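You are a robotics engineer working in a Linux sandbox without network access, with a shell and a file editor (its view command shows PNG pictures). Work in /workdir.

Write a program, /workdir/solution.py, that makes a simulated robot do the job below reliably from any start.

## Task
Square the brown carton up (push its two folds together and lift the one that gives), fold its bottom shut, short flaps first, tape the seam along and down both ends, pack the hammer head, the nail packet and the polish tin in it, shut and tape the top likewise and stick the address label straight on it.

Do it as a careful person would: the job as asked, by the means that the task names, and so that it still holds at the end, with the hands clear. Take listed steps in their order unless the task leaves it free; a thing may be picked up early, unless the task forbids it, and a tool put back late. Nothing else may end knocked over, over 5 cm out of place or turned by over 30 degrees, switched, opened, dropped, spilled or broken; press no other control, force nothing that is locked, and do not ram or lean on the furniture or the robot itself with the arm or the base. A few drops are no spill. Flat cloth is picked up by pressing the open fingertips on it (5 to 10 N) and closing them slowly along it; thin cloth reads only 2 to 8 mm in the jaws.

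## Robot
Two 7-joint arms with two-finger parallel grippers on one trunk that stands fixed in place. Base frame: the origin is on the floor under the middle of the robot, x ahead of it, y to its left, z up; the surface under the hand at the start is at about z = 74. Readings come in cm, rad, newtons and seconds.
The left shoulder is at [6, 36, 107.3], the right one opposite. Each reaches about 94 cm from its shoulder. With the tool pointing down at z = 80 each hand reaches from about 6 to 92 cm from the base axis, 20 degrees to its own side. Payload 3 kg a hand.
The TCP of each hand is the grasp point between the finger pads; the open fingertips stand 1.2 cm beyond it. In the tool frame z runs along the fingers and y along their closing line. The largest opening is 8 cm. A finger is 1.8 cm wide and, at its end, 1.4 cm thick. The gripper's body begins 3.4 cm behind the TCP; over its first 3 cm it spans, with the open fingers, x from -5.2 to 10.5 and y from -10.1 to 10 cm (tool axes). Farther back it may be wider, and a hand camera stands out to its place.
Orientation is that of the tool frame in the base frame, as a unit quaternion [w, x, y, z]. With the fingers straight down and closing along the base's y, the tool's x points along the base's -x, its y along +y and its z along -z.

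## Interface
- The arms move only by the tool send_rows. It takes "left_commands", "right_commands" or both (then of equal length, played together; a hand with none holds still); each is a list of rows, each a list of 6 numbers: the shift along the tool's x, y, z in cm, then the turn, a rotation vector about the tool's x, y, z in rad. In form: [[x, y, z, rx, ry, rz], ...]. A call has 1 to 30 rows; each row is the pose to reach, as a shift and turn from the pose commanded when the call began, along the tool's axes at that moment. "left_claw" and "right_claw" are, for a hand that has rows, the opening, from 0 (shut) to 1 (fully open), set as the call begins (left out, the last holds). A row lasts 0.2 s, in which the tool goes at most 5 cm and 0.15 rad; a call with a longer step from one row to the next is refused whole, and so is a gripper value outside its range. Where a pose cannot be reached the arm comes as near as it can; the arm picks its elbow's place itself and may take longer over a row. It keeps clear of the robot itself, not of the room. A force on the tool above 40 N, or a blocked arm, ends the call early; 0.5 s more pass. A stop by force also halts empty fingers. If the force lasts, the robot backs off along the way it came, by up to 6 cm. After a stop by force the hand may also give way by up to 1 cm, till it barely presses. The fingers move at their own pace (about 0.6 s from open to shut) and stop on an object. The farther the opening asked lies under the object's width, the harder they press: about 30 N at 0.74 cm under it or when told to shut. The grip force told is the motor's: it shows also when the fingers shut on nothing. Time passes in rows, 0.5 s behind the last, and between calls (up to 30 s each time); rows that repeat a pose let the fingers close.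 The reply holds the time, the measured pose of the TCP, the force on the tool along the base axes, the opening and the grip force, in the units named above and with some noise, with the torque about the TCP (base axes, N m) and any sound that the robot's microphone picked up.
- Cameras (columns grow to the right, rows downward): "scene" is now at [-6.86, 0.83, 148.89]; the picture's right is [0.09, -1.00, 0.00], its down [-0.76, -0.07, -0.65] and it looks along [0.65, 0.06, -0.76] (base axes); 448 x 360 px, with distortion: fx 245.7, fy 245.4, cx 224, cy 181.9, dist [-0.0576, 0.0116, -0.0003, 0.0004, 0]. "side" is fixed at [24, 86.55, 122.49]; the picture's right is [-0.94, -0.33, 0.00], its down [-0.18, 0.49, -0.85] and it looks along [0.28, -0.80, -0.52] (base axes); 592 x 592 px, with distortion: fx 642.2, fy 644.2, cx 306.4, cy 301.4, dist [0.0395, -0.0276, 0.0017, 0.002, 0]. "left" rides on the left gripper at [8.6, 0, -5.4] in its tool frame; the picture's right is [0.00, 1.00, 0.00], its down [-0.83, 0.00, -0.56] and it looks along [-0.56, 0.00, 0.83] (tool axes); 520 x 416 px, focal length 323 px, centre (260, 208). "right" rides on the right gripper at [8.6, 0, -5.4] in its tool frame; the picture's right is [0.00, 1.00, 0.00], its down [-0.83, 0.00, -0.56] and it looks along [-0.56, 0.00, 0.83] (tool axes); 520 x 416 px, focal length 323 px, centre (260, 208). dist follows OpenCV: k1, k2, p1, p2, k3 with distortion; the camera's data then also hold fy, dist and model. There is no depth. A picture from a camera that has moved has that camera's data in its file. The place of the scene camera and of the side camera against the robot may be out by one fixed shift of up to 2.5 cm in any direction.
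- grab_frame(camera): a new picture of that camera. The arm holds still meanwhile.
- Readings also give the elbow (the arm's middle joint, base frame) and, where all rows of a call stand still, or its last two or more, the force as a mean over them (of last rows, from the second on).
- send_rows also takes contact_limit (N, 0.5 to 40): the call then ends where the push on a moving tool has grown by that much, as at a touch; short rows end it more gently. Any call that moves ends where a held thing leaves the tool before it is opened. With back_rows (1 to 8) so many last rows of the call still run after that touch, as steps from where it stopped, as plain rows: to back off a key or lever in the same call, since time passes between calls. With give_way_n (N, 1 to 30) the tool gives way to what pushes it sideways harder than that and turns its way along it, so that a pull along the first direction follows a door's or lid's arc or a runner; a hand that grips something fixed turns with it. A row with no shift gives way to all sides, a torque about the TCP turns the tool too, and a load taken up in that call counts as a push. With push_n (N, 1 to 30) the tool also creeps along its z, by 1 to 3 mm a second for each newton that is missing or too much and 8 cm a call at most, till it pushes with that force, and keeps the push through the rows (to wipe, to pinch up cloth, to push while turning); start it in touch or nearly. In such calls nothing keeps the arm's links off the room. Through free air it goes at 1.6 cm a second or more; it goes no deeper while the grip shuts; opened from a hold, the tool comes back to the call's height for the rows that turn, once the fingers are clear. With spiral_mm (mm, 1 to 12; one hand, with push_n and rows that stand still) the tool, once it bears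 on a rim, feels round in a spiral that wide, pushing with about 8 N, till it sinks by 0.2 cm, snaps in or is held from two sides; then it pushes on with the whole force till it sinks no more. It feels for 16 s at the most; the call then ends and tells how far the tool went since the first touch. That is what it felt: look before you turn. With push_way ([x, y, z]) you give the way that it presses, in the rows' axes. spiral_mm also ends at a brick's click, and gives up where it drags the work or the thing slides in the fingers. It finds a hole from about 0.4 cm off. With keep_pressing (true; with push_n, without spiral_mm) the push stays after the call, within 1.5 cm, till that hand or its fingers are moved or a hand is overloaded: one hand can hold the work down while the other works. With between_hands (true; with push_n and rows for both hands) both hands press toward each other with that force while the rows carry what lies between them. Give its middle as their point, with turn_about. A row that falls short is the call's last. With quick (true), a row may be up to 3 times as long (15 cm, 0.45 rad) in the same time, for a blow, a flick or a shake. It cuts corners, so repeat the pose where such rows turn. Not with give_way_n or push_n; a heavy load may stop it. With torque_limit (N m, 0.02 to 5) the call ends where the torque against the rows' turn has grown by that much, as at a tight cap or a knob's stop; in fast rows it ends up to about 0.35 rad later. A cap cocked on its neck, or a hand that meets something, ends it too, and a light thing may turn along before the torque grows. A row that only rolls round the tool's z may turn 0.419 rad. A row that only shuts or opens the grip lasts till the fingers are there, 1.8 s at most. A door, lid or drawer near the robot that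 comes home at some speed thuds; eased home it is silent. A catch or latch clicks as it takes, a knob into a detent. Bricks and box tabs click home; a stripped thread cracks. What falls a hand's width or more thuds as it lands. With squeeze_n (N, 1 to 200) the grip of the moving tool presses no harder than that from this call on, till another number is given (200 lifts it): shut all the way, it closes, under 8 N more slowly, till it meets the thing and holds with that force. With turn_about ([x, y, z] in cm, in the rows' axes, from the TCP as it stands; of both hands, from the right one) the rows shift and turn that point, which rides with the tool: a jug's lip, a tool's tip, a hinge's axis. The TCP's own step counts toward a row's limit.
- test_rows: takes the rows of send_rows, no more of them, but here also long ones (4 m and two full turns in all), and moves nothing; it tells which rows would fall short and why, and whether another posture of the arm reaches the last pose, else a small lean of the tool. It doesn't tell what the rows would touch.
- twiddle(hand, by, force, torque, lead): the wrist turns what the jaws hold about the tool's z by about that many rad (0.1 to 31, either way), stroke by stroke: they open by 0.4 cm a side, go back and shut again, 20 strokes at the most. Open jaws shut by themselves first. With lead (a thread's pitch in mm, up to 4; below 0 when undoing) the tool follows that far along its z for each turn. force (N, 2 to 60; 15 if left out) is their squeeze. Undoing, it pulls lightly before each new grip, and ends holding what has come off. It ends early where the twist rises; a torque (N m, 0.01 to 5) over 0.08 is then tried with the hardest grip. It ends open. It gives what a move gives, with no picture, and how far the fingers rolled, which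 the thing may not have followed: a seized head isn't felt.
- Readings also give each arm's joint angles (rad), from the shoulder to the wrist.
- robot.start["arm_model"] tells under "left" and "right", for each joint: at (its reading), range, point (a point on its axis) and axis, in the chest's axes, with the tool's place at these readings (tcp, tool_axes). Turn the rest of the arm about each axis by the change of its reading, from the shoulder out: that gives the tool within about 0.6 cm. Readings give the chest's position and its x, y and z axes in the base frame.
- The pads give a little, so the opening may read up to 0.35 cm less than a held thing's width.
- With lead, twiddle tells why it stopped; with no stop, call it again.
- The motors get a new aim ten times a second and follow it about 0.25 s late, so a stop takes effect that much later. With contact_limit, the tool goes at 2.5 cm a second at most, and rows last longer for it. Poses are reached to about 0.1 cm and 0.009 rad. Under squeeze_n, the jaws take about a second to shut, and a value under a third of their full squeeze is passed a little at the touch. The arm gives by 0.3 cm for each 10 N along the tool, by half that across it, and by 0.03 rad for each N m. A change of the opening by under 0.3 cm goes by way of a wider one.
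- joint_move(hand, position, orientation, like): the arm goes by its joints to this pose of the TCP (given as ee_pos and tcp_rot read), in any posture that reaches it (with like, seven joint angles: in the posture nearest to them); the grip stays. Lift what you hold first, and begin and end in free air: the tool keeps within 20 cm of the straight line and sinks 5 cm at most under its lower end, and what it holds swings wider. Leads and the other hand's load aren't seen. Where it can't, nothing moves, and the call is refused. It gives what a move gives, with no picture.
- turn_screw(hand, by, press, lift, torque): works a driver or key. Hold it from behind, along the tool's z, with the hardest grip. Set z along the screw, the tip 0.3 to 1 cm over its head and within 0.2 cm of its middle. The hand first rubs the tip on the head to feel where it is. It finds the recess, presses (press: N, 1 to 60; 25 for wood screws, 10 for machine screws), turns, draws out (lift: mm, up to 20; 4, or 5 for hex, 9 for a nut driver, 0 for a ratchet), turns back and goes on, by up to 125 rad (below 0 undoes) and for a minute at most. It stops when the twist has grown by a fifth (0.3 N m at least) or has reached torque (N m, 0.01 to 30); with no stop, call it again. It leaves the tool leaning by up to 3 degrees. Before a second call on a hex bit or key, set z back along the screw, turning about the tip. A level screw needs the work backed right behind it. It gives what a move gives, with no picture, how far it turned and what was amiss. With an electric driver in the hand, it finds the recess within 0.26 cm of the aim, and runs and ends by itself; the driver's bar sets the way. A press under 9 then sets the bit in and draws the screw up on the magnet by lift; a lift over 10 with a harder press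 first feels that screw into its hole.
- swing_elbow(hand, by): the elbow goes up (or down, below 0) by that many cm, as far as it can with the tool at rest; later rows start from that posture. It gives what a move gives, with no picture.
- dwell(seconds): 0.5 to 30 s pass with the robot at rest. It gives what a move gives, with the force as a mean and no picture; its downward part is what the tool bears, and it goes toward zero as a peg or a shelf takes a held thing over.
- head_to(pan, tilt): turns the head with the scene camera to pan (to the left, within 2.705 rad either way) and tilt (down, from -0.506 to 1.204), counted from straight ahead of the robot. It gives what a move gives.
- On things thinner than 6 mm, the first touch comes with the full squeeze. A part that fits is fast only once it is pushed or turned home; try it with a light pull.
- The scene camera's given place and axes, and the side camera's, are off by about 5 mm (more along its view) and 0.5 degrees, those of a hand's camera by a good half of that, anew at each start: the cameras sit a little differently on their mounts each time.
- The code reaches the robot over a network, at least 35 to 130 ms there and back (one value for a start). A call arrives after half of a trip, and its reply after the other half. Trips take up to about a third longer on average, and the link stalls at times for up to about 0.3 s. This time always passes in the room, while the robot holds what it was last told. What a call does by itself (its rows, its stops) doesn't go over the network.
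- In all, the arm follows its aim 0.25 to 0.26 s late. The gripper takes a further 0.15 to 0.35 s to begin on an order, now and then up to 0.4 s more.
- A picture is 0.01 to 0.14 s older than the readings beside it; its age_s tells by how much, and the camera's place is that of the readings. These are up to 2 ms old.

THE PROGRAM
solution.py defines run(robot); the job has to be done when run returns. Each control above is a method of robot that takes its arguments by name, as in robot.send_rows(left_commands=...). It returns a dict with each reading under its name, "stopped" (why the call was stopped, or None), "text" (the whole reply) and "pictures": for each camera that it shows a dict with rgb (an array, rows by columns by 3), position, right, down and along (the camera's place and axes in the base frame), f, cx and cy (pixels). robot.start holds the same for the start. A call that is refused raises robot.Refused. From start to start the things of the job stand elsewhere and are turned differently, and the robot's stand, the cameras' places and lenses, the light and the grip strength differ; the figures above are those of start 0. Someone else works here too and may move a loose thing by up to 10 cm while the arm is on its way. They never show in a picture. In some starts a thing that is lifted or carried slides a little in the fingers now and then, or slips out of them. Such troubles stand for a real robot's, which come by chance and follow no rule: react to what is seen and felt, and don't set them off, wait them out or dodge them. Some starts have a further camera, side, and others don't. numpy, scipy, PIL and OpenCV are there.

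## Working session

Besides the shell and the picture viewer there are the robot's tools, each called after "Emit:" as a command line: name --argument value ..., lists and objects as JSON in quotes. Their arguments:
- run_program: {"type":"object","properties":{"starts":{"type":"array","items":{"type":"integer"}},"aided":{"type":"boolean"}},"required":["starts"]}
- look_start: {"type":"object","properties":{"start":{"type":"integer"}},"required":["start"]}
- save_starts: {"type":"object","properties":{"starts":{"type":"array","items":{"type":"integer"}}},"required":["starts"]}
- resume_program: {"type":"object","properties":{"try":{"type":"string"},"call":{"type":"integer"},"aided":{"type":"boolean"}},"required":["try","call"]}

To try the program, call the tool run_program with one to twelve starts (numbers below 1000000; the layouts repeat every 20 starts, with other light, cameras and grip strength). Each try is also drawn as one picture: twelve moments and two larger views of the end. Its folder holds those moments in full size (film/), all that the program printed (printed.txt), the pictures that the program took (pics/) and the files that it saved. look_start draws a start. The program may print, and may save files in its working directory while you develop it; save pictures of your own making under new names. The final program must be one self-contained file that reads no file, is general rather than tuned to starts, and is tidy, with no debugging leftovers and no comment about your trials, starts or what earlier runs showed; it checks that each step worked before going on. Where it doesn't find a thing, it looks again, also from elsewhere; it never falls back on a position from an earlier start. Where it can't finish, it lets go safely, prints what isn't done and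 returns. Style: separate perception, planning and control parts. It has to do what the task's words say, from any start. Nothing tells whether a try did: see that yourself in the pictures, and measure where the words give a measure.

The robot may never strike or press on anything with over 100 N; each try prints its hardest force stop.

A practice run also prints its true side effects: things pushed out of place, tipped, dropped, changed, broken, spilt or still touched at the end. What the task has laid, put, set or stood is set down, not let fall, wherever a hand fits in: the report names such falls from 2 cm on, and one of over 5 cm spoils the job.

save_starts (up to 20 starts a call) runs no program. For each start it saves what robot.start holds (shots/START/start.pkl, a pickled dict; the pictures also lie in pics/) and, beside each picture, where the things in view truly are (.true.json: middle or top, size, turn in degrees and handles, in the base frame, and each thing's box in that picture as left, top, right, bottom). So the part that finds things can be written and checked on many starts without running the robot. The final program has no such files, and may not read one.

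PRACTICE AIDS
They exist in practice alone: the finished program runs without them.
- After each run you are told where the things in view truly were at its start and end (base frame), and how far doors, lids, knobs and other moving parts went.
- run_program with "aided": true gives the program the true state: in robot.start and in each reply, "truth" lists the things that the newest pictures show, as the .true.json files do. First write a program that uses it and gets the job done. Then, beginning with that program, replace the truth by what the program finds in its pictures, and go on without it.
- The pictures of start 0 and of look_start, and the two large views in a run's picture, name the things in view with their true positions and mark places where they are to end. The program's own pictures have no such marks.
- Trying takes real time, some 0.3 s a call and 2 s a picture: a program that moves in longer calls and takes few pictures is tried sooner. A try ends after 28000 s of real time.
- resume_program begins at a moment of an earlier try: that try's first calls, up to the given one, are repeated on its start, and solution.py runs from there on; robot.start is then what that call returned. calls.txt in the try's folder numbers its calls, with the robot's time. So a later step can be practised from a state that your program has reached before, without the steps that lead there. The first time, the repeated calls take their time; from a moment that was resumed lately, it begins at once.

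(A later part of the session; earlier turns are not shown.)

```bash
cd /workdir && cat src/a_geometry.py src/b_models.py
```

```text
"""Square up, tape, fill, shut and label a carton with two arms.

Lengths are in cm, forces in N, and angles in degrees unless a name says otherwise. A pose is a pair
(position of the TCP, matrix whose columns are the tool's axes). The parts of this file are geometry,
models, perception, planning, control and the job itself.
"""
import itertools
from dataclasses import dataclass, replace

import cv2
import numpy as np
from scipy import optimize
from scipy.spatial import ConvexHull
from scipy.spatial.transform import Rotation

# ======================================================================================================
# Geometry
# ======================================================================================================

EX, EY, EZ = np.eye(3)
SIDE = {'left': 1, 'right': -1}
TIP_REACH = 1.2         # the fingertips stand this far beyond the TCP
TIP_HALF = 0.9          # half a finger's width
FINGER = 1.4            # a finger's thickness
FULL_OPENING = 8.0


def vec(*values):
    return np.array(values, float)


def unit(v):
    return np.asarray(v, float) / np.linalg.norm(v, axis=-1, keepdims=True)


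def sin(degrees):
    return np.sin(np.radians(degrees))


def cos(degrees):
    return np.cos(np.radians(degrees))


def bearing(v):
    return np.degrees(np.arctan2(v[1], v[0]))


def wrap(degrees, period=360.0):
    """The equivalent angle nearest to zero."""
    return (degrees + period / 2) % period - period / 2


def rot(axis, degrees):
    return Rotation.from_rotvec(np.radians(degrees) * np.asarray(axis, float)).as_matrix()


def rotation_between(first, second):
    """Rotation vector (rad), in the first orientation's axes, that leads to the second."""
    return Rotation.from_matrix(first.T @ second).as_rotvec()


def tool_axes(z, x):
    z = unit(z)
    x = unit(x - z * (x @ z))
    return np.column_stack([x, np.cross(z, x), z])


def upright(yaw=0.0):
    """Fingers straight down; at yaw 0 they close along y and the camera is on the robot's side."""
    return rot(EZ, yaw) @ tool_axes(-EZ, -EX)


def lean(toward, degrees, camera_ahead):
    """Fingers tilted from the vertical toward a level direction, closing across that direction."""
    x = toward * cos(degrees) + EZ * sin(degrees)
    return tool_axes(toward * sin(degrees) - EZ * cos(degrees), x if camera_ahead else -x)


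def tilt_and_yaw(axes):
    """The tilt (rotation vector, degrees) and the yaw for which axes = rot(tilt, 1) @ upright(yaw)."""
    across = np.cross(-EZ, axes[:, 2])
    size = np.linalg.norm(across)
    tilt = across / (size + 1e-12) * np.degrees(np.arctan2(size, -axes[2, 2]))
    return tilt, bearing(-rot(tilt, -1.0) @ axes[:, 0])


def tip_at(point, axes, edge=0.0, reach=TIP_REACH):
    """Pose that puts the fingertips' middle, or their edge at tool x = edge, at a point."""
    return np.asarray(point, float) - axes @ vec(edge, 0, reach), axes


def shifted(pose, by):
    return pose[0] + np.asarray(by, float), pose[1]


def together(*moments):
    """Each hand's list of poses, from moments that give a pose by hand."""
    return {hand: [moment[hand] for moment in moments] for hand in moments[0]}


@dataclass(frozen=True, eq=False)
class Frame:
    """A place and a turn about the vertical."""
    origin: np.ndarray
    yaw: float = 0.0

    @property
    def axes(self):
        c, s = cos(self.yaw), sin(self.yaw)
        return np.array([[c, -s, 0], [s, c, 0], [0, 0, 1]])

    def to_base(self, points):
        return self.origin + np.asarray(points, float) @ self.axes.T

    def to_local(self, points):
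        return (np.asarray(points, float) - self.origin) @ self.axes

    def pose(self, local):
        return self.to_base(local[0]), self.axes @ local[1]

    def local_pose(self, pose):
        return self.to_local(pose[0]), self.axes.T @ pose[1]

    def place(self, parts):
        return [self.to_base(part) for part in parts]

    def moved(self, by=(0, 0, 0), turn=0.0):
        return Frame(self.to_base(by), self.yaw + turn)

    def toward(self, other, share):
        return Frame(self.origin + (other.origin - self.origin) * share, self.yaw + (other.yaw - self.yaw) * share)

    def nearest_turn(self, other, period):
        """This frame, turned by whole periods to come nearest to another."""
        return Frame(self.origin, other.yaw + wrap(self.yaw - other.yaw, period))

    def gap(self, other):
        return np.linalg.norm((other.origin - self.origin)[:2])


BASE = Frame(np.zeros(3))


# ======================================================================================================
# Models: a part is the corners of a convex solid, in a frame that stands on the table under its thing
# ======================================================================================================

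TABLE_HEIGHT = 74.0
SHOULDER = {hand: vec(6, 36 * side, 107.3) for hand, side in SIDE.items()}
CAMERA_AT, CAMERA_TILT = vec(8.6, 0, -5.4), 34.2


def box(xs, ys, zs):
    return np.array(list(itertools.product(xs, ys, zs)), float)


def prism(outline, zs):
    return np.array([(x, y, z) for x, y in outline for z in zs], float)


def cylinder(x, y, radius, zs):
    return prism([(x + radius * cos(a), y + radius * sin(a)) for a in range(0, 360, 15)], zs)


def hand_boxes(opening):
    """Fingers, body, motor, camera and wrist, in the tool frame."""
    inner = opening / 2
    fingers = [box((-TIP_HALF, TIP_HALF), (side * inner, side * (inner + thickness)), zs)
               for side in (1, -1) for thickness, zs in ((FINGER, (-1, TIP_REACH)), (2.9, (-3.4, -1)))]
    return fingers + [box((-2.7, 2.7), (-10.2, 10.2), (-10, -3.4)), box((-5.2, -2.7), (-1.7, 1.7), (-7.8, -4.2)),
                      box((7.5, 11.2), (-2.2, 2.2), (-8, -4.7)), box((-4.2, 4.2), (-4.2, 4.2), (-20, -10.5))]


@dataclass(frozen=True, eq=False)
class Thing:
    name: str
    colour: str
    parts: tuple            # the parts that show this colour
    period: float           # the turn after which it looks the same
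    others: tuple = ()
    weight: float = 0.0

    @property
    def bulk(self):
        return self.parts + self.others

    @property
    def size(self):
        return np.ptp(np.vstack(self.parts), axis=0)


HAMMER = Thing('hammer head', 'grey', (prism([(-4.75, -1.5), (1.4, -1.5), (4.75, -0.35), (4.75, 0.35), (1.4, 1.5), (-4.75, 1.5)], (0, 3)),), 360)
PACKET = Thing('nail packet', 'blue', (box((-4, 4), (-2.25, 2.25), (0, 2.8)),), 180)
TIN = Thing('polish tin', 'red', (cylinder(0, 0, 2.7, (0, 3.2)),), 1)
GUN = Thing('tape gun', 'red', (box((-15.3, -2.6), (-2.7, -0.6), (1.3, 4.5)), cylinder(3.8, 0.95, 5.35, (0.5, 5.5))), 360,
            (box((-3.5, 8.5), (-3.5, 2.5), (0, 0.5)), box((8.5, 15.4), (-6.3, -1.0), (0, 5.8))))
FEEDER = Thing('label feeder', 'grey', (box((-5.3, 5.7), (-5.9, 5.9), (0, 7.4)),), 90, (box((-8.4, -5), (-4, 4), (6.8, 7.5)),))
LABEL = Thing('address label', 'white', (box((-4.55, 4.55), (-2.9, 2.9), (0, 0.01)),), 180)
LEAFLET = Thing('leaflet', 'white', (np.array([(x, y, z) for x, z in ((0, 0.5), (16, 28.5), (20, 0)) for y in (-20.6, 20.6)]),), 360)
ITEMS = (HAMMER, PACKET, TIN)

FEEDER_TOP, LABEL_ON_FEEDER = 7.5, -3.75
GUN_GRIP, GUN_HANDLE = vec(-3.8, -1.7, 2.9), 2.2
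ROLLER, ROLLER_RADIUS = vec(14.15, -5.05, 2.9), 1.2

# The carton. Flat or lying, its frame has x along the folds, the bottom toward -x and the short upper panel toward +y.
# Standing, x runs along the seam. A flap's angle is 0 in line with its wall and 90 when shut.
LENGTH, WIDTH, FLAP, CARD = 20.0, 14.0, 7.0, 0.35
END, FLANK = LENGTH / 2 + CARD, WIDTH / 2 + CARD
TUBE_HALF, FLAT_HALF = 11.6, (LENGTH + WIDTH) / 2
FLAT = Thing('brown carton', 'card', (box((-TUBE_HALF, TUBE_HALF), (-3, FLAT_HALF), (0, 0.35)),
                                      box((-TUBE_HALF, TUBE_HALF), (-FLAT_HALF, 3), (0.9, 1.25)),
                                      box((-11.2, 11.2), (-FLAT_HALF, FLAT_HALF), (0.2, 0.9))), 180)


@dataclass(frozen=True)
class Stance:
    """Heights on the standing carton."""
    middle: float
    short_hinge: float
    long_hinge: float
    top: float


BOTTOM_UP, UPRIGHT = (Stance(middle, middle + 4.22, middle + 4.62, middle + 4.75) for middle in (TUBE_HALF, 4.75))


def flap_axes(outward, angle):
    """Direction from a flap's hinge to its edge, and the normal of its outer face."""
    return EZ * cos(angle) - outward * sin(angle), outward * cos(angle) + EZ * sin(angle)


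@dataclass(frozen=True, eq=False)
class Carton:
    """The opened carton: lying (no stance; bends = angle of its walls) or standing (bends = left, right, short flaps)."""
    frame: Frame
    bends: tuple
    stance: Stance = None

    @property
    def bulk(self):
        if self.stance is None:
            run, rise = WIDTH * cos(self.bends[0]) / 2, WIDTH * sin(self.bends[0]) + 0.7
            return self.frame.place([np.vstack([box((-11.4, 11.4), (shift - 10.25, shift + 10.25), (z,)) for shift, z in ((run, 0), (-run, rise))])])
        left, right, short = self.bends
        parts = [box((-END, END), (-FLANK, FLANK), (0, self.stance.long_hinge))]
        flaps = [(side * EY, angle, WIDTH, LENGTH, self.stance.long_hinge) for side, angle in ((1, left), (-1, right))]
        flaps += [(side * EX, short, LENGTH, WIDTH - CARD, self.stance.short_hinge) for side in (1, -1)]
        for outward, angle, apart, span, height in flaps:
            along, normal = flap_axes(outward, angle)
            corners = box((0, FLAP), (0, CARD), (-span / 2, span / 2)) @ np.array([along, normal, np.cross(EZ, outward)])
            parts.append(corners + outward * apart / 2 + EZ * height)
        return self.frame.place(parts)
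```

```bash
cd /workdir && cat src/c_perception.py
```

```text
# ======================================================================================================
# Perception
# ======================================================================================================

@dataclass(frozen=True)
class View:
    """A hand camera's picture with the camera's place; the columns of axes are its right, down and along."""
    hand: str
    rgb: np.ndarray
    position: np.ndarray
    axes: np.ndarray
    focal: float
    centre: np.ndarray
    tint: np.ndarray = None     # log of red/green, green/blue and brightness, each against the table's
    valid: np.ndarray = None    # pixels that the fingers do not hide

    @staticmethod
    def of(hand, picture):
        axes = np.column_stack([picture[name] for name in ('right', 'down', 'along')])
        return View(hand, picture['rgb'], vec(*picture['position']), Rotation.from_matrix(axes).as_matrix(),
                    picture['f'], vec(picture['cx'], picture['cy']) - 0.5)

    def remounted(self, mount):
        """The view with its camera shifted (cm) and turned (degrees) in its own axes."""
        return replace(self, position=self.position + self.axes @ mount[:3], axes=self.axes @ rot(mount[3:], 1.0))

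    def project(self, points):
        local = (points - self.position) @ self.axes
        return self.centre + self.focal * local[..., :2] / np.maximum(local[..., 2:], 1.0)

    def rays(self, pixels):
        return unit(np.column_stack([(pixels - self.centre) / self.focal, np.ones(len(pixels))]) @ self.axes.T)

    def sample(self, image, points):
        """Values of an image where points (rows by columns by 3) are seen; zero outside the picture."""
        pixels = self.project(points).astype(np.float32)
        return cv2.remap(image.astype(np.float32), pixels[..., 0], pixels[..., 1], cv2.INTER_LINEAR)


def finger_free(shape):
    """Mask of the pixels that the open fingers leave free."""
    rows, columns = np.indices(shape[:2]) / vec(*shape[:2])[:, None, None]
    return ((rows < 0.66) | (np.abs(columns - 0.5) < 0.19)).astype(np.float32)


def calibrate_mounts(views, table):
    """Shift and turn of each hand's camera on its mount, such that features seen twice line up."""
    sift = cv2.SIFT_create(nfeatures=1500, contrastThreshold=0.012)
    features = [sift.detectAndCompute(cv2.cvtColor(view.rgb, cv2.COLOR_RGB2GRAY), finger_free(view.rgb.shape).astype(np.uint8))
                for view in views]
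    pairs = []
    for (i, (points_i, marks_i)), (j, (points_j, marks_j)) in itertools.combinations(enumerate(features), 2):
        if min(len(points_i), len(points_j)) < 2:
            continue
        matches = [m for m, second in cv2.BFMatcher().knnMatch(marks_i, marks_j, k=2) if m.distance < 0.8 * second.distance]
        if matches:
            pairs.append((i, j, np.array([points_i[m.queryIdx].pt for m in matches]) - 0.25,
                          np.array([points_j[m.trainIdx].pt for m in matches]) - 0.25))

    def misses(mounts):
        """For each match, by how much its two rays miss each other and at what height."""
        moved = [view.remounted(mounts[:6] if view.hand == 'left' else mounts[6:]) for view in views]
        gaps, heights = [], []
        for i, j, pixels_i, pixels_j in pairs:
            first, second, offset = moved[i].rays(pixels_i), moved[j].rays(pixels_j), moved[j].position - moved[i].position
            normal = np.cross(first, second)
            size = np.linalg.norm(normal, axis=1) + 1e-9
            gaps.append(normal @ offset / size)
            heights.append(moved[i].position[2] + first[:, 2] * np.sum(np.cross(offset, second) * normal, axis=1) / size ** 2)
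        return np.concatenate(gaps), np.concatenate(heights) - table

    mounts = np.zeros(12)
    if pairs:
        gaps, heights = misses(mounts)
        good = (np.abs(gaps) < 1.5) & (heights > -2.5) & (heights < 30)
        for scale in (0.3, 0.1, 0.05):
            mounts = optimize.least_squares(lambda m: np.r_[misses(m)[0][good], 0.15 * m], mounts, loss='cauchy', f_scale=scale).x
    return {'left': mounts[:6], 'right': mounts[6:]}


def log_colours(rgb):
    red, green, blue = np.log(cv2.GaussianBlur(rgb.astype(np.float32), (0, 0), 1.0) + 6).transpose(2, 0, 1)
    return np.dstack([red - green, green - blue, (red + green + blue) / 3])


def table_colour(views, table):
    """Log colour of the bare table: of the brown that one camera's views show there, the part that is less yellow than card."""
    ahead = np.dstack([*np.meshgrid(np.arange(45.0, 65), np.arange(-50.0, 60)), np.full((110, 20), table)])
    colours = np.vstack([view.sample(log_colours(view.rgb), ahead)[view.sample(finger_free(view.rgb.shape), ahead) > 0.99]
                         for view in views])
    brown = colours[np.abs(colours[:, 0] - np.median(colours[:, 0])) < 0.07]
    return np.median(brown[np.abs(brown[:, 1] - np.percentile(brown[:, 1], 20)) < 0.04], axis=0)


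class Cameras:
    """Knows how the hand cameras sit on their mounts and how the table looks to each."""

    def __init__(self, views, table):
        self.mounts = calibrate_mounts(views, table)
        self.table_colour = {hand: table_colour([view for view in views if view.hand == hand], table) for hand in SIDE}

    def develop(self, view):
        return replace(view.remounted(self.mounts[view.hand]), valid=finger_free(view.rgb.shape),
                       tint=log_colours(view.rgb) - self.table_colour[view.hand])


def ramp(values, against, certain):
    """Evidence that goes from -1 at one value to 1 at the other."""
    return np.clip(2 * (values - against) / (certain - against) - 1, -1, 1)


def evidence(view, colour):
    """How much each pixel speaks for a colour, from -1 to 1."""
    redness, yellowness, lightness = view.tint.transpose(2, 0, 1)
    warmth = redness + yellowness
    grey = ramp(warmth, -0.06, -0.25)
    if colour == 'blue':
        values = np.minimum(grey, cv2.dilate(ramp(warmth, -0.56, -0.72), np.ones((61, 61))))
    elif colour == 'white':
        values = cv2.morphologyEx(np.minimum(grey, ramp(lightness, 0.0, 0.5)), cv2.MORPH_CLOSE, np.ones((9, 9)))
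    else:
        values = {'grey': grey, 'wood': -grey, 'red': ramp(redness, 0.1, 0.3), 'card': ramp(yellowness, 0.015, 0.08),
                  'tape': ramp(yellowness, 0.3, 0.5)}[colour]
    return cv2.GaussianBlur(values.astype(np.float32), (0, 0), 1.2)


def fill_parts(shape, outlines):
    """Mask of the convex hulls of some sets of pixels."""
    mask = np.zeros(shape, np.uint8)
    for pixels in outlines:
        cv2.fillConvexPoly(mask, cv2.convexHull(np.rint(16 * np.clip(pixels, -2000, 2500)).astype(np.int32)), 1, shift=4)
    return mask


def silhouette(view, parts):
    return fill_parts(view.rgb.shape[:2], [view.project(part) for part in parts])


CELL = 0.5
PLAN = np.dstack(np.meshgrid(np.arange(10, 115, CELL), np.arange(-70, 85, CELL)))


def within(frame, reach):
    """The plan's cells near a frame."""
    return np.linalg.norm(PLAN - frame.origin[:2], axis=2) < reach


def on_table(table):
    """The plan's cells inside the table's outline."""
    return fill_parts(PLAN.shape[:2], [(table[:, 0] - PLAN[0, 0]) / CELL]) > 0


class Search:
    """Looks for a shape of one colour in some views, disregarding what other, known parts cover."""

    def __init__(self, views, colour, known=()):
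        self.views = views
        self.weights = [view.valid * (1 - cv2.dilate(silhouette(view, known), np.ones((5, 5)))) for view in views]
        self.maps = [evidence(view, colour) * weight for view, weight in zip(views, self.weights)]

    def at(self, points):
        """The evidence at points (rows by columns by 3); zero where no view shows them."""
        total = sum(view.sample(values, points) for view, values in zip(self.views, self.maps))
        return total / (0.3 + sum(view.sample(weight, points) for view, weight in zip(self.views, self.weights)))

    def plan(self, height):
        return self.at(np.dstack([PLAN, np.full(PLAN.shape[:2], height)])).astype(np.float32)

    def spot(self, parts, height, yaws, allowed):
        """The (x, y, yaw) among the allowed cells at which the parts' footprint stands out best at a height."""
        plan = self.plan(height)
        reach = int(np.linalg.norm(np.vstack(parts)[:, :2], axis=1).max() / CELL) + 5
        best, found = -np.inf, None
        for yaw in yaws:
            inside = fill_parts((2 * reach + 1,) * 2, [(part @ rot(EZ, yaw).T)[:, :2] / CELL + reach for part in parts]).astype(np.float32)
            around = cv2.dilate(inside, np.ones((9, 9))) - inside
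            response = np.where(allowed, cv2.filter2D(plan, -1, inside / inside.sum() - around / around.sum()), -9)
            if response.max() > best:
                best, found = response.max(), vec(*PLAN[np.unravel_index(response.argmax(), response.shape)], yaw)
        return found

    def score(self, parts):
        return sum(np.vdot(silhouette(view, parts), values) for view, values in zip(self.views, self.maps))

    def fit(self, model, guess, steps):
        """The parameters, from a guess on, at which a model's silhouette covers the most evidence."""
        for share in (1.0, 0.4, 0.15):
            simplex = guess + np.vstack([np.zeros(len(guess)), share * np.diag(steps)])
            guess = optimize.minimize(lambda p: -self.score(model(p)), guess, method='Nelder-Mead',
                                      options={'initial_simplex': simplex, 'xatol': 0.02, 'fatol': np.inf, 'maxfev': 50 * len(guess)}).x
        return guess

    def contrast(self, parts):
        """Mean evidence inside the silhouette less that around it: near 2 for a perfect match."""
        sums = np.zeros((2, 2))
        for view, values, weight in zip(self.views, self.maps, self.weights):
            inside = silhouette(view, parts)
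            for k, mask in enumerate((inside, cv2.dilate(inside, np.ones((21, 21))) - inside)):
                sums[k] += np.vdot(mask, values), np.vdot(mask, weight)
        inside, around = sums[:, 0] / (sums[:, 1] + 100)
        return inside - around


GOOD_CONTRAST = 0.95


def level_frame(parameters, level):
    return Frame(vec(*parameters[:2], level), wrap(parameters[2]))


def find_thing(thing, views, level, known, allowed):
    """The frame of a thing that stands on a level among the allowed cells, or None."""
    search = Search(views, thing.colour, known)
    if thing is LEAFLET:
        guess = search.spot(thing.parts, level, range(-30, 31, 10), allowed)
    else:
        guess = search.spot(thing.parts, level + thing.size[2], np.arange(0, thing.period, 8), allowed)

    def model(parameters):
        return level_frame(parameters, level).place(thing.parts)

    found = search.fit(model, guess, (1, 1, 5))
    return level_frame(found, level) if search.contrast(model(found)) > GOOD_CONTRAST else None


def find_table(views, level):
    """Outline (x, y) of the part of the table that the views show."""
    wood = cv2.morphologyEx((Search(views, 'wood').plan(level) > 0.4).astype(np.uint8), cv2.MORPH_OPEN, np.ones((7, 7)))
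    _, patches, stats, _ = cv2.connectedComponentsWithStats(wood)
    return cv2.convexHull(PLAN[patches == 1 + stats[1:, cv2.CC_STAT_AREA].argmax()].astype(np.float32))


def find_feeder(views, level, known, allowed):
    """The feeder's frame, with x along its label and away from the label's free end, or None."""
    body = find_thing(FEEDER, views, level, known, allowed)
    label = body and find_thing(LABEL, views, level + FEEDER_TOP, (), within(body, 6))
    if not label:
        return None
    yaw = label.yaw if label.to_local(body.origin)[0] > 0 else wrap(label.yaw + 180)
    return Frame(label.origin, yaw).moved((-LABEL_ON_FEEDER, 0, -FEEDER_TOP))


def find_flat(views, level, known, allowed, last=None):
    """The flat carton's frame, or None. Its last frame, or else the slots between its upper flaps, tell its ends apart."""
    frame = find_thing(FLAT, views, level, known, allowed)
    if frame is None:
        return None

    def slot_darkness(candidate):
        strips = candidate.to_base(box(np.r_[-10.5:-5.4:0.5, 5.5:10.6:0.5], np.arange(1.5, 4.6, 0.15), (1.0,)).reshape(22, -1, 3))
        seen = [view.sample(view.tint[..., 2], strips).mean(axis=0) for view in views if view.sample(view.valid, strips).min() > 0.99]
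        return np.mean([np.median(profile) - profile.min() for profile in seen]) if seen else 0.0

    frame = frame.nearest_turn(last, 180) if last else max((frame, Frame(frame.origin, wrap(frame.yaw + 180))), key=slot_darkness)
    search = Search(views, FLAT.colour, known)
    return level_frame(search.fit(lambda p: level_frame(p, level).place(FLAT.parts), vec(*frame.origin[:2], frame.yaw), (0.4, 0.4, 2)), level)


def find_carton(views, guess, known):
    """The opened carton, near a guess and of its stance, or None."""
    search = Search(views, 'card', known)

    def carton(parameters):
        bends = tuple(parameters[3:]) or guess.bends
        return replace(guess, frame=level_frame(parameters, guess.frame.origin[2]), bends=bends)

    place = search.fit(lambda p: carton(p).bulk, vec(*guess.frame.origin[:2], guess.frame.yaw), (3, 3, 8))
    found = carton(search.fit(lambda p: carton(p).bulk, np.r_[place, guess.bends], (0.7, 0.7, 3) + (15,) * len(guess.bends)))
    return found if search.contrast(found.bulk) > GOOD_CONTRAST else None


def measure_tape(views, carton):
    """The share of the seam that tape covers, and how far it runs down the far and the near end."""
    frame, top = carton.frame, carton.stance.top
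    across = (-1.2, -0.6, 0.6, 1.2)
    seam = Search(views, 'tape').at(frame.to_base(box(np.arange(-9.5, 9.6, 0.5), across, (top,)).reshape(-1, 4, 3)))
    legs = []
    for side in (1, -1):
        facing = [view for view in views if side * frame.to_local(view.position)[0] > END + 3]
        wall = frame.to_base(box((side * END,), across, top - np.arange(0.5, 4.6, 0.25)).reshape(4, -1, 3))
        legs.append(0.25 * (1 + np.sum(Search(facing, 'tape').at(wall).mean(axis=0) > 0)) if facing else 0.0)
    return np.mean(seam.mean(axis=1) > 0), legs
```

```bash
cd /workdir && cat src/d_planning.py src/e_control.py
```

```text
# ======================================================================================================
# Planning: poses in the carton's frame, unless a function says otherwise
# ======================================================================================================

SEAM_YAW = -25.0                # both arms reach both ends of a seam that runs this way
FLAT_FROM_SITE = (-4, 3, 0)
TRAVEL_HEIGHT, CARRY_HEIGHT = 31.0, 15.0
SURVEY = ((48, 22, 46, 0, 10), (44, 30, 42, 55, 36), (66, 28, 45, 105, 25))     # x, y from the middle, z, heading, tilt
SECOND_SURVEY = ((44, 46, 44, 10, 14), (62, 42, 46, 20, 22), (40, 21, 50, 25, 22))
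PACKING = {HAMMER: (3.5, 3.0, 0), PACKET: (3.3, -2.0, 0), TIN: (-4.0, -0.5, 180)}   # x, y and yaw of the hand


def viewpoint(eye, heading, tilt):
    """Pose that puts the hand's camera at eye, looking toward a heading at a tilt from the vertical."""
    axes = rot(EZ, heading) @ rot(EY, CAMERA_TILT - tilt) @ upright()
    return np.asarray(eye, float) - axes @ CAMERA_AT, axes


def survey_poses(x, aside, z, heading, tilt):
    return {hand: viewpoint((x, 6 + side * aside, z), -side * heading, tilt) for hand, side in SIDE.items()}


def lookout_poses():
    """Two views from opposite corners, in the site's frame, that show all four walls."""
    return {hand: viewpoint(eye, bearing(-eye), 42) for hand, eye in (('left', vec(-11, 24, 37)), ('right', vec(13, -24, 37)))}


def easiest_yaw(hand, pose):
    """The yaw at which the wrist is in the middle of its range, for a pose's place and tilt (base frame)."""
    return bearing(pose[0] - SHOULDER[hand]) + np.interp(np.linalg.norm(tilt_and_yaw(pose[1])[0]), (20, 55), (43, -10))


def wrist_turn(hand, pose):
    return wrap(tilt_and_yaw(pose[1])[1] - easiest_yaw(hand, pose))


def strain(hand, pose):
    """How hard a low pose (base frame) with the fingers down is for an arm; it is out of reach from 1 on."""
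    return max(abs(np.linalg.norm((pose[0] - SHOULDER[hand])[:2]) - 53) / 22, abs(wrist_turn(hand, pose)) / 145)


def travel_way(hand, start, goal, height):
    """Poses (base frame) up to a height, across with the wrist turning within its range, and down to the goal."""
    ends = [vec(*pose[0][:2], max(pose[0][2], height)) for pose in (start, goal)]
    tilts = [tilt_and_yaw(pose[1])[0] for pose in (start, goal)]
    yaws = [easiest_yaw(hand, pose) + wrist_turn(hand, pose) for pose in (start, goal)]

    def blend(pair, share):
        return pair[0] + (pair[1] - pair[0]) * share

    return [(blend(ends, t), rot(blend(tilts, t), 1.0) @ upright(blend(yaws, t))) for t in (0, 1 / 3, 2 / 3, 1)] + [goal]


# ---- squaring up

OPENING = np.array([
    # wall angle, tilt of the lower wall, its shift, left lean, right lean, how far the fold lies up the right fingers, squeeze
    (7, 0, 0, 4, -4, 0.5, 0.72), (14, 0, 0, 4, -2, 0.6, 0.6), (24, 0, 0, 4, 0, 0.7, 0.28), (30, 0, -7, 4, 0, 0.75, 0.2),
    (50, 0, -10, 25, 0, 0.75, 0.15), (65, 0, -10, 45, 0, 0.9, 0.1), (80, 0, -10, 48, 0, 2, 0.1),
    (100, 18, -10, 60, 0, 2, 0.1), (134, 38.4, -10, 73, 13, 2, 0.1)])
EASING = np.array([OPENING[-1], (101, 16, -10, 65, 5, 2, 0), (85, 10, -10, 60, 0, 2, 0)])


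def fold_grip(gap, lift=0.0):
    """Fingertips at the flat carton's two folds, a gap from each."""
    return {'left': tip_at((0, FLAT_HALF + gap, 0.2 + lift), lean(-EY, 4, True), TIP_HALF),
            'right': tip_at((0, -FLAT_HALF - gap, 0.35 + lift), lean(EY, -4, False), -TIP_HALF)}


def opening_poses(angle, tilt, shift, left_lean, right_lean, lag, squeeze):
    rise = angle - tilt
    along, normal = vec(0, -cos(rise), sin(rise)), vec(0, sin(rise), cos(rise))
    lower_fold = vec(0, FLAT_HALF - LENGTH + shift, 0.38)
    left_fold, right_fold = lower_fold + LENGTH * vec(0, cos(tilt), sin(tilt)), lower_fold + WIDTH * along
    raised = 2 * TIP_HALF * sin(min(left_lean, 48)) - 0.3
    on_wall = max((raised - CARD * cos(rise)) / sin(rise), 0) * along + CARD * normal
    return {'left': tip_at(left_fold + vec(0, on_wall[1] - squeeze, raised), lean(-EY, left_lean, True), TIP_HALF),
            'right': tip_at(right_fold + vec(0, squeeze - CARD * sin(rise), 0), lean(EY, right_lean, False), -TIP_HALF, TIP_REACH - lag)}


def opening_way(keys):
    moments = []
    for first, second in zip(keys, keys[1:]):
        count = int(max(np.abs(second - first)[[0, 2, 3]] / (2, 1, 4))) + 1
        moments += [opening_poses(*key) for key in np.linspace(first, second, count + 1)[1:]]
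    return together(*moments)


# ---- turning the carton over between the hands

def standing_grip(share, gap):
    """Fingertips on the short walls, from the carton's middle, at a share of the quarter turn that stands it up."""
    return {hand: tip_at(side * (END + gap) * EY, rot(EY, 90 * share - 35) @ lean(-side * EY, 58, True), TIP_HALF)
            for hand, side in SIDE.items()}


def overturning_grip(share, gap):
    """Fingertips on the long walls, from the carton's middle, at a share of the half turn."""
    turn, edge = rot(EY, 180 * share), -TIP_HALF if share < 0.5 else TIP_HALF
    return {hand: tip_at(turn @ vec(0, side * (FLANK + gap), -1.1 - edge), turn @ lean(-side * EY, 65 + 50 * share, False), edge)
            for hand, side in SIDE.items()}


def held_at(frame, grip):
    return {hand: frame.pose(pose) for hand, pose in grip.items()}


def flap_pinch(height):
    """The left hand astride the long flap on its side."""
    return vec(0, WIDTH / 2 + CARD / 2, BOTTOM_UP.long_hinge + height), upright()


# ---- folding flaps; reach is the contact's distance from the hinge

def on_flap(hinge, outward, angle, reach, axes, corners, face=1):
    """Pose in which the foremost of some fingertip corners (tool frame) touches a flap's outer (1) or inner (-1) face."""
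    along, normal = flap_axes(outward, angle)
    corners = np.asarray(corners, float) @ axes.T
    depth = (CARD if face > 0 else 0) - face * (face * corners @ normal).min()
    return hinge + along * (reach - corners.mean(axis=0) @ along) + normal * depth, axes


TIP_EDGES = ((TIP_HALF, 0, TIP_REACH), (-TIP_HALF, 0, TIP_REACH))


def short_flap_poses(stance, angle, reach):
    """Each open hand folds a short flap with its inner finger."""
    poses = {}
    for hand, side in SIDE.items():
        outward = -side * EX
        inner_tip = [(0, -side * y, TIP_REACH) for y in (FULL_OPENING / 2, FULL_OPENING / 2 + FINGER)]
        axes = tool_axes(-outward * sin(15) - EZ * cos(15), -EY)
        poses[hand] = on_flap(outward * LENGTH / 2 + EZ * stance.short_hinge, outward, angle, reach, axes, inner_tip)
    return poses


def long_hinge(stance, side, x=0.0):
    return vec(x, side * WIDTH / 2, stance.long_hinge)


def long_flap_poses(stance, angle, reach):
    """Both hands fold the long flaps near the far end, which leaves room for the left hand to straddle the seam."""
    return {hand: on_flap(long_hinge(stance, side, 7), side * EY, angle, reach, lean(-side * EY, 45, False), TIP_EDGES)
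            for hand, side in SIDE.items()}


def splaying_poses(angle, reach):
    return {hand: on_flap(long_hinge(UPRIGHT, side), side * EY, angle, reach, lean(-side * EY, 25, False), TIP_EDGES, -1)
            for hand, side in SIDE.items()}


def raising_poses(angle, reach):
    poses = {}
    for hand, side in SIDE.items():
        axes = lean(-side * EY, 55, True)
        edge = min(TIP_EDGES, key=lambda corner: (axes @ corner) @ flap_axes(side * EY, angle)[1])
        poses[hand] = on_flap(long_hinge(UPRIGHT, side), side * EY, angle, reach, axes, [edge])
    return poses


STRADDLE_OPENING = 6.4


def straddling_pose(stance, angle, reach):
    """The left hand folds its flap with the outer finger, so that the other finger comes down across the seam."""
    return on_flap(long_hinge(stance, 1, -6), EY, angle, reach, lean(EX, 25, False), [(TIP_HALF, STRADDLE_OPENING / 2, TIP_REACH)])


def steadying_pose(stance, height):
    """The left hand on the lid beside the tape's way."""
    return tip_at((0, 5.3, stance.top + height), lean(-EY, 45, False), TIP_HALF)


# ---- taping

GUN_GRASP = (GUN_GRIP, upright())
ROLLER_IN_HAND = upright().T @ (ROLLER - GUN_GRIP)
FAR_TILT, NEAR_TILT = 25.0, -75.0


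def roller_pose(x, z, tilt, y=0.0):
    """Pose for the gun's roller at (x, y, z); at tilt 0 the gun hangs straight down, and above 0 its handle leans toward +x."""
    axes = rot(EY, tilt) @ tool_axes(EY, EZ)
    return vec(x, y, z) - axes @ ROLLER_IN_HAND, axes


def leg_end(stance):
    """Height at which the tape begins and ends; the two seams' legs do not meet."""
    return stance.top - 4.4


def cutting_pose(wall, z, tilt):
    """The gun tipped up on the near wall, with whichever of roller and blade is foremost on it."""
    return roller_pose(wall - max(ROLLER_RADIUS, 2.55 * cos(tilt) + 1.05 * sin(tilt)), z, tilt)


# ---- labelling

LABEL_PLACE = vec(0, 3.7, UPRIGHT.top)
LABEL_PITCH, LABEL_ASIDE = 42.0, 1.2


def label_axes(pitch):
    """The left hand holding the label's end from behind and from the left, the label pointing along +x and down by a pitch."""
    return rot(EY, pitch) @ tool_axes(EX * cos(50) - EY * sin(50), -EY * cos(50) - EX * sin(50))


def label_scoop():
    """In the feeder's frame: the open fingers around the label's end, and the shut ones with that end bent up."""
    along, normal = rot(EY, LABEL_PITCH) @ EX, rot(EY, LABEL_PITCH) @ EZ
    held = vec(LABEL_ON_FEEDER - 1.5, LABEL_ASIDE, FEEDER_TOP) - 2.86 * along
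    return (held - 1.2 * normal + 0.65 * along, label_axes(LABEL_PITCH)), (held, label_axes(LABEL_PITCH))


def label_laying_pose(behind, above):
    """The left hand, behind and above the place of the label's far end."""
    return LABEL_PLACE + vec(4.5 - behind, LABEL_ASIDE, above), label_axes(45)


def label_pinning_pose(height):
    return tip_at(LABEL_PLACE + vec(3.1, -1.2, height), lean(EY, 25, False), TIP_HALF)


# ---- keeping clear

def cloud(parts, spacing=1.4):
    """Points that fill boxes whose sides run along the axes."""
    return np.vstack([box(*[np.linspace(low, high, 2 + int((high - low) / spacing)) for low, high in zip(part.min(axis=0), part.max(axis=0))])
                      for part in parts])


def hand_points(pose, opening):
    return pose[0] + cloud(hand_boxes(opening)) @ pose[1].T


def thinned(points):
    return np.unique(np.round(points / 0.7), axis=0) * 0.7


class Obstacles:
    """Tells how far points keep from some parts."""

    def __init__(self, parts):
        self.faces = [np.unique(ConvexHull(part).equations.round(4), axis=0) for part in parts]

    def clearance(self, points):
        return min([(points @ faces[:, :3].T + faces[:, 3]).max(axis=1).min() for faces in self.faces], default=np.inf)


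def working_space():
    """Points that the hands, the gun and the carton pass during the whole job, in the site's frame."""
    flat, across, seam = BASE.moved(FLAT_FROM_SITE), BASE.moved(turn=-90), BASE.moved(turn=SEAM_YAW)
    moments = [(flat, fold_grip(1.5))] + [(flat, opening_poses(*key)) for key in OPENING]
    moments += [(BASE.moved((-4, 0, 7.3)), standing_grip(0, 3)), (BASE.moved((0, 0, BOTTOM_UP.middle)), standing_grip(1, 3))]
    moments += [(seam.moved((0, 0, UPRIGHT.middle)), overturning_grip(1, 3)), (across, short_flap_poses(BOTTOM_UP, -25, 5.5))]
    moments += [(seam, poses) for poses in (splaying_poses(-110, 4.2), splaying_poses(-155, 4.2), raising_poses(-108, 9.5),
                                            short_flap_poses(UPRIGHT, -25, 5.5))]
    points = [hand_points(frame.pose(pose), 5) for frame, poses in moments for pose in poses.values()]
    gun = (cloud(GUN.bulk) - GUN_GRIP) @ upright()
    for pose in (roller_pose(END + 3, leg_end(UPRIGHT), FAR_TILT), roller_pose(-END - 2, leg_end(UPRIGHT), NEAR_TILT)):
        position, axes = seam.pose(pose)
        points += [hand_points((position, axes), GUN_HANDLE), position + gun @ axes.T]
    points += [flat.to_base(cloud(FLAT.parts)), cloud([box((-13, 13), (-14, 14), (0, 4))])]
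    points = np.vstack(points)
    return thinned(points[(points[:, 2] < 10) | (points[:, 0] > 14)])


def inside_table(table, point):
    return cv2.pointPolygonTest(table, tuple(map(float, point[:2])), True)


def choose_site(fixed, table, level):
    """Where to work on the carton: clear of what must stay put, well on the table and in easy reach."""
    obstacles, space = Obstacles(fixed), working_space()

    def merit(site):
        room = min(obstacles.clearance(site.to_base(space)), inside_table(table, site.origin) - 10)
        return min(room, 2.5) - 0.06 * np.linalg.norm((site.origin - (54, 6, level)) * (1, 0.6, 0))

    return max((Frame(vec(x, y, level)) for x in np.arange(36, 64, 1.0) for y in np.arange(-10, 22, 1.0)), key=merit)


def plan_slide(start, goal, fixed, loose, table):
    """Frames that take the flat carton to a goal: straight, or by way of a place with room to turn it."""
    outline = cloud([box((-TUBE_HALF, TUBE_HALF), (y,), (1,)) for y in (-FLAT_HALF, FLAT_HALF)]
                    + [box((x,), (-FLAT_HALF, FLAT_HALF), (1,)) for x in (-TUBE_HALF, TUBE_HALF)])
    hindrances = ((10, Obstacles(fixed)), (1, Obstacles(loose)))

    def frames(stops):
        return [first.toward(second, share) for first, second in zip(stops, stops[1:])
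                for share in np.linspace(0, 1, 2 + int(first.gap(second) + abs(second.yaw - first.yaw) / 3))[1:]]

    def cost(way):
        return sum(0.05 + max(0, 6 - inside_table(table, frame.origin)) ** 2
                   + sum(weight * max(0, 2 - obstacles.clearance(frame.to_base(outline))) ** 2 for weight, obstacles in hindrances) for frame in way)

    turning_places = [goal.origin + (x, y, 0) for x in range(-6, 9, 2) for y in range(-8, 9, 2)]
    way = min([frames([start, goal])] + [frames([start, Frame(place, start.yaw), Frame(place, goal.yaw), goal]) for place in turning_places], key=cost)
    return way, np.vstack([frame.to_base(cloud(FLAT.parts, 2.0)) for frame in way])


def sliding_poses(turn, height):
    """Both hands on the flat carton, placed so that they keep side by side while it turns."""
    line = BASE.moved(turn=turn / 2)
    return {hand: line.pose(tip_at((0, side * 9, height), upright(-side * 90))) for hand, side in SIDE.items()}


def grasp_opening(item):
    return min(item.size[1] + 2.4, FULL_OPENING)


def plan_grasp(item, place, obstacles):
    """The hand and its pose (base frame) for lifting an item, or None where no hand gets at it."""
    options = []
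    for turn in range(0, 360, 15 if item is TIN else 180):
        pose = place.pose((vec(0, 0, item.size[2] - 0.4), upright(turn)))
        room = obstacles.clearance(hand_points(pose, grasp_opening(item)))
        options += [(min(room, 1.5) - strain(hand, pose), hand, pose) for hand in SIDE if room > 0.5 and strain(hand, pose) < 1]
    return max(options, key=lambda option: option[0])[1:] if options else None


def plan_drag(item, place, obstacles, table, good):
    """The hand, its pose (base frame) and the shortest shift that drags an item to a good place, or None."""
    body, top = place.to_base(cloud(item.parts)), place.to_base((0, 0, item.size[2]))
    needed = min(obstacles.clearance(body), 1.0) - 0.05
    poses = [tip_at(top, lean(rot(EZ, yaw) @ EX, degrees, True), -TIP_HALF * (degrees > 0)) for degrees in (0, 18) for yaw in range(0, 360, 30)]
    for distance, heading in itertools.product(range(3, 25, 2), range(0, 360, 20)):
        shift = distance * vec(cos(heading), sin(heading), 0)
        shifts = np.linspace(0, 1, distance // 2 + 2)[:, None] * shift
        if (inside_table(table, top + shift) < 5 or min(obstacles.clearance(body + step) for step in shifts) < needed
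                or not good(Frame(place.origin + shift, place.yaw))):
            continue
        options = [(max(strain(hand, pose), strain(hand, shifted(pose, shift))) + 0.1 * (k >= 12), hand, pose)
                   for k, pose in enumerate(poses) for hand in SIDE]
        for effort, hand, pose in sorted(options, key=lambda option: option[0]):
            points = hand_points(pose, 0)
            if effort < 1 and min(obstacles.clearance(points + step) for step in shifts) > 0.7:
                return hand, pose, shift
    return None


# ======================================================================================================
# Control
# ======================================================================================================

class Trouble(Exception):
    """A step did not go as planned."""


class Hands:
    """Moves the two hands along lists of poses and keeps track of what they were last told."""

    ROWS_PER_CALL = 30
    STIFFNESS = 33.0        # N for each cm that a hand gives
    TWIST = 0.03            # rad that it gives for each N m
    EASY_JOINTS = (0.0, -0.3, 0.0, 2.3, 0.0, 1.05, -0.7)

    def __init__(self, robot):
        self.robot = robot
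        self.reading = robot.start
        self.aim = {hand: self.pose(hand) for hand in SIDE}

    def pose(self, hand):
        w, x, y, z = self.reading[hand + '_tcp_rot']
        return vec(*self.reading[hand + '_ee_pos']), Rotation.from_quat([x, y, z, w]).as_matrix()

    def force(self, hand):
        return vec(*self.reading[hand + '_ft_force'])

    def load(self, *hands):
        return max(np.linalg.norm(self.force(hand)) for hand in hands)

    def width(self, hand):
        return self.reading[hand + '_grip_width']

    def heard(self, sound):
        return any(sound in line for line in self.reading['text'].splitlines() if line.startswith('heard'))

    def view(self, hand):
        return View.of(hand, self.robot.grab_frame(camera=hand)['pictures'][hand])

    def wait(self, seconds):
        for part in np.diff(np.linspace(0, seconds, 2 + int(seconds / 30.01))):
            self.reading = self.robot.dwell(seconds=float(part))

    def unloaded_pose(self, hand):
        """The measured pose less what the hand gives under its load."""
        position, axes = self.pose(hand)
        if self.load(hand) < 2.5:
            return position, axes
        twist = Rotation.from_rotvec(-self.TWIST * vec(*self.reading[hand + '_ft_torque'])).as_matrix()
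        return position - self.force(hand) / self.STIFFNESS, twist @ axes

    def move(self, frame=BASE, step=4.5, swing=0.14, hold=1, opening=None, limits=None, **ways):
        """Move hands together through their poses (left=[...], right=[...]), given in a frame.

        step (cm) and swing (rad) bound a row, hold rows end the move, opening (cm) is set as it begins and limits go
        to send_rows. Returns whether a contact limit ended the move; any other stop raises Trouble.
        """
        limits = limits or {}
        paths = self._paths({hand: [frame.pose(pose) for pose in way] for hand, way in ways.items()}, step, swing, hold)
        claws = {} if opening is None else {hand + '_claw': float(np.clip(opening / FULL_OPENING, 0, 1)) for hand in ways}
        for first in range(0, len(next(iter(paths.values()))), self.ROWS_PER_CALL):
            part = {hand: path[first:first + self.ROWS_PER_CALL] for hand, path in paths.items()}
            rows = {hand + '_commands': self._rows(hand, poses) for hand, poses in part.items()}
            self.reading = self.robot.send_rows(**rows, **claws, **limits)
            stopped = self.reading['stopped']
            strayed = [hand for hand, poses in part.items() if not self._arrive(hand, poses[-1], limits.get('push_way'))]
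            if stopped and 'contact_limit' in limits and 'as much as was asked' in self.reading['text']:
                return True
            if stopped or strayed:
                raise Trouble(f'a move was stopped ({stopped})' if stopped else f'the {strayed[0]} hand fell short')
        return False

    def go(self, hand, *poses, **options):
        return self.move(**options, **{hand: poses})

    def shift(self, hand, *offsets, frame=BASE, **options):
        """Move one hand by offsets from its aim, along a frame's axes."""
        return self.go(hand, *[shifted(self.aim[hand], frame.axes @ offset) for offset in offsets], **options)

    def travel(self, height, frame=BASE, opening=None, hold=1, **goals):
        """Bring hands to their goals by way of a height (base frame)."""
        self.move(opening=opening, hold=hold, **{hand: travel_way(hand, self.aim[hand], frame.pose(goal), height) for hand, goal in goals.items()})

    def grip(self, hand, opening, rows=5):
        self.go(hand, opening=opening, hold=rows)

    def touch(self, hand, pose, force, frame=BASE, step=0.4):
        """Move toward a pose until the hand meets something; returns whether it did."""
        return self.go(hand, pose, frame=frame, step=step, limits={'contact_limit': force})

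    def push(self, force, way=-EZ, frame=BASE, keep=False, hold=5, step=0.6, swing=0.05, **ways):
        """Go through poses, or stand, while pressing with a force; way is along the frame's axes."""
        limits = {'push_n': force, 'push_way': (self.aim[next(iter(ways))][1].T @ frame.axes @ way).tolist()}
        self.move(frame, step, swing, hold, limits={**limits, 'keep_pressing': True} if keep else limits, **ways)

    def unwind(self, hand):
        """Bring an arm that stands in free air back to an easy posture if it has wound itself up."""
        joints = vec(*self.reading[hand + '_joint angles'])
        if np.abs(joints[[2, 4]]).max() > 1.2:
            position, axes = self.aim[hand]
            x, y, z, w = Rotation.from_matrix(axes).as_quat().tolist()
            self.reading = self.robot.joint_move(hand=hand, position=position.tolist(), orientation=[w, x, y, z], like=list(self.EASY_JOINTS))
            self.aim[hand] = self.pose(hand)

    def _paths(self, ways, step, swing, hold):
        paths = {hand: [] for hand in ways}
        last = {hand: self.aim[hand] for hand in ways}
        for k in range(max(len(way) for way in ways.values())):
            goal = {hand: way[k] if k < len(way) else last[hand] for hand, way in ways.items()}
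            moves = {hand: (goal[hand][0] - last[hand][0], rotation_between(last[hand][1], goal[hand][1])) for hand in ways}
            count = int(np.ceil(max(max(np.linalg.norm(d) / step, np.linalg.norm(r) / swing) for d, r in moves.values()) - 1e-6))
            for hand, (d, r) in moves.items():
                paths[hand] += [(last[hand][0] + d * t, last[hand][1] @ Rotation.from_rotvec(r * t).as_matrix())
                                for t in np.linspace(0, 1, count + 1)[1:]]
            last = goal
        return {hand: path + [last[hand]] * hold for hand, path in paths.items()}

    def _rows(self, hand, poses):
        position, axes = self.aim[hand]
        return [(axes.T @ (p - position)).tolist() + rotation_between(axes, r).tolist() for p, r in poses]

    def _arrive(self, hand, goal, push_way):
        """Bring the aim up to date after a call; returns whether the hand came to its goal."""
        position, axes = self.unloaded_pose(hand)
        if push_way is not None:
            way = self.aim[hand][1] @ push_way
            goal = shifted(goal, way * (way @ (position - goal[0])))
        load = self.load(hand)
        arrived = (np.linalg.norm(position - goal[0]) < 0.9 + 0.03 * load
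                   and np.linalg.norm(rotation_between(axes, goal[1])) < 0.06 + 0.003 * load)
        self.aim[hand] = goal if arrived and not self.reading['stopped'] else (position, axes)
        return arrived
```

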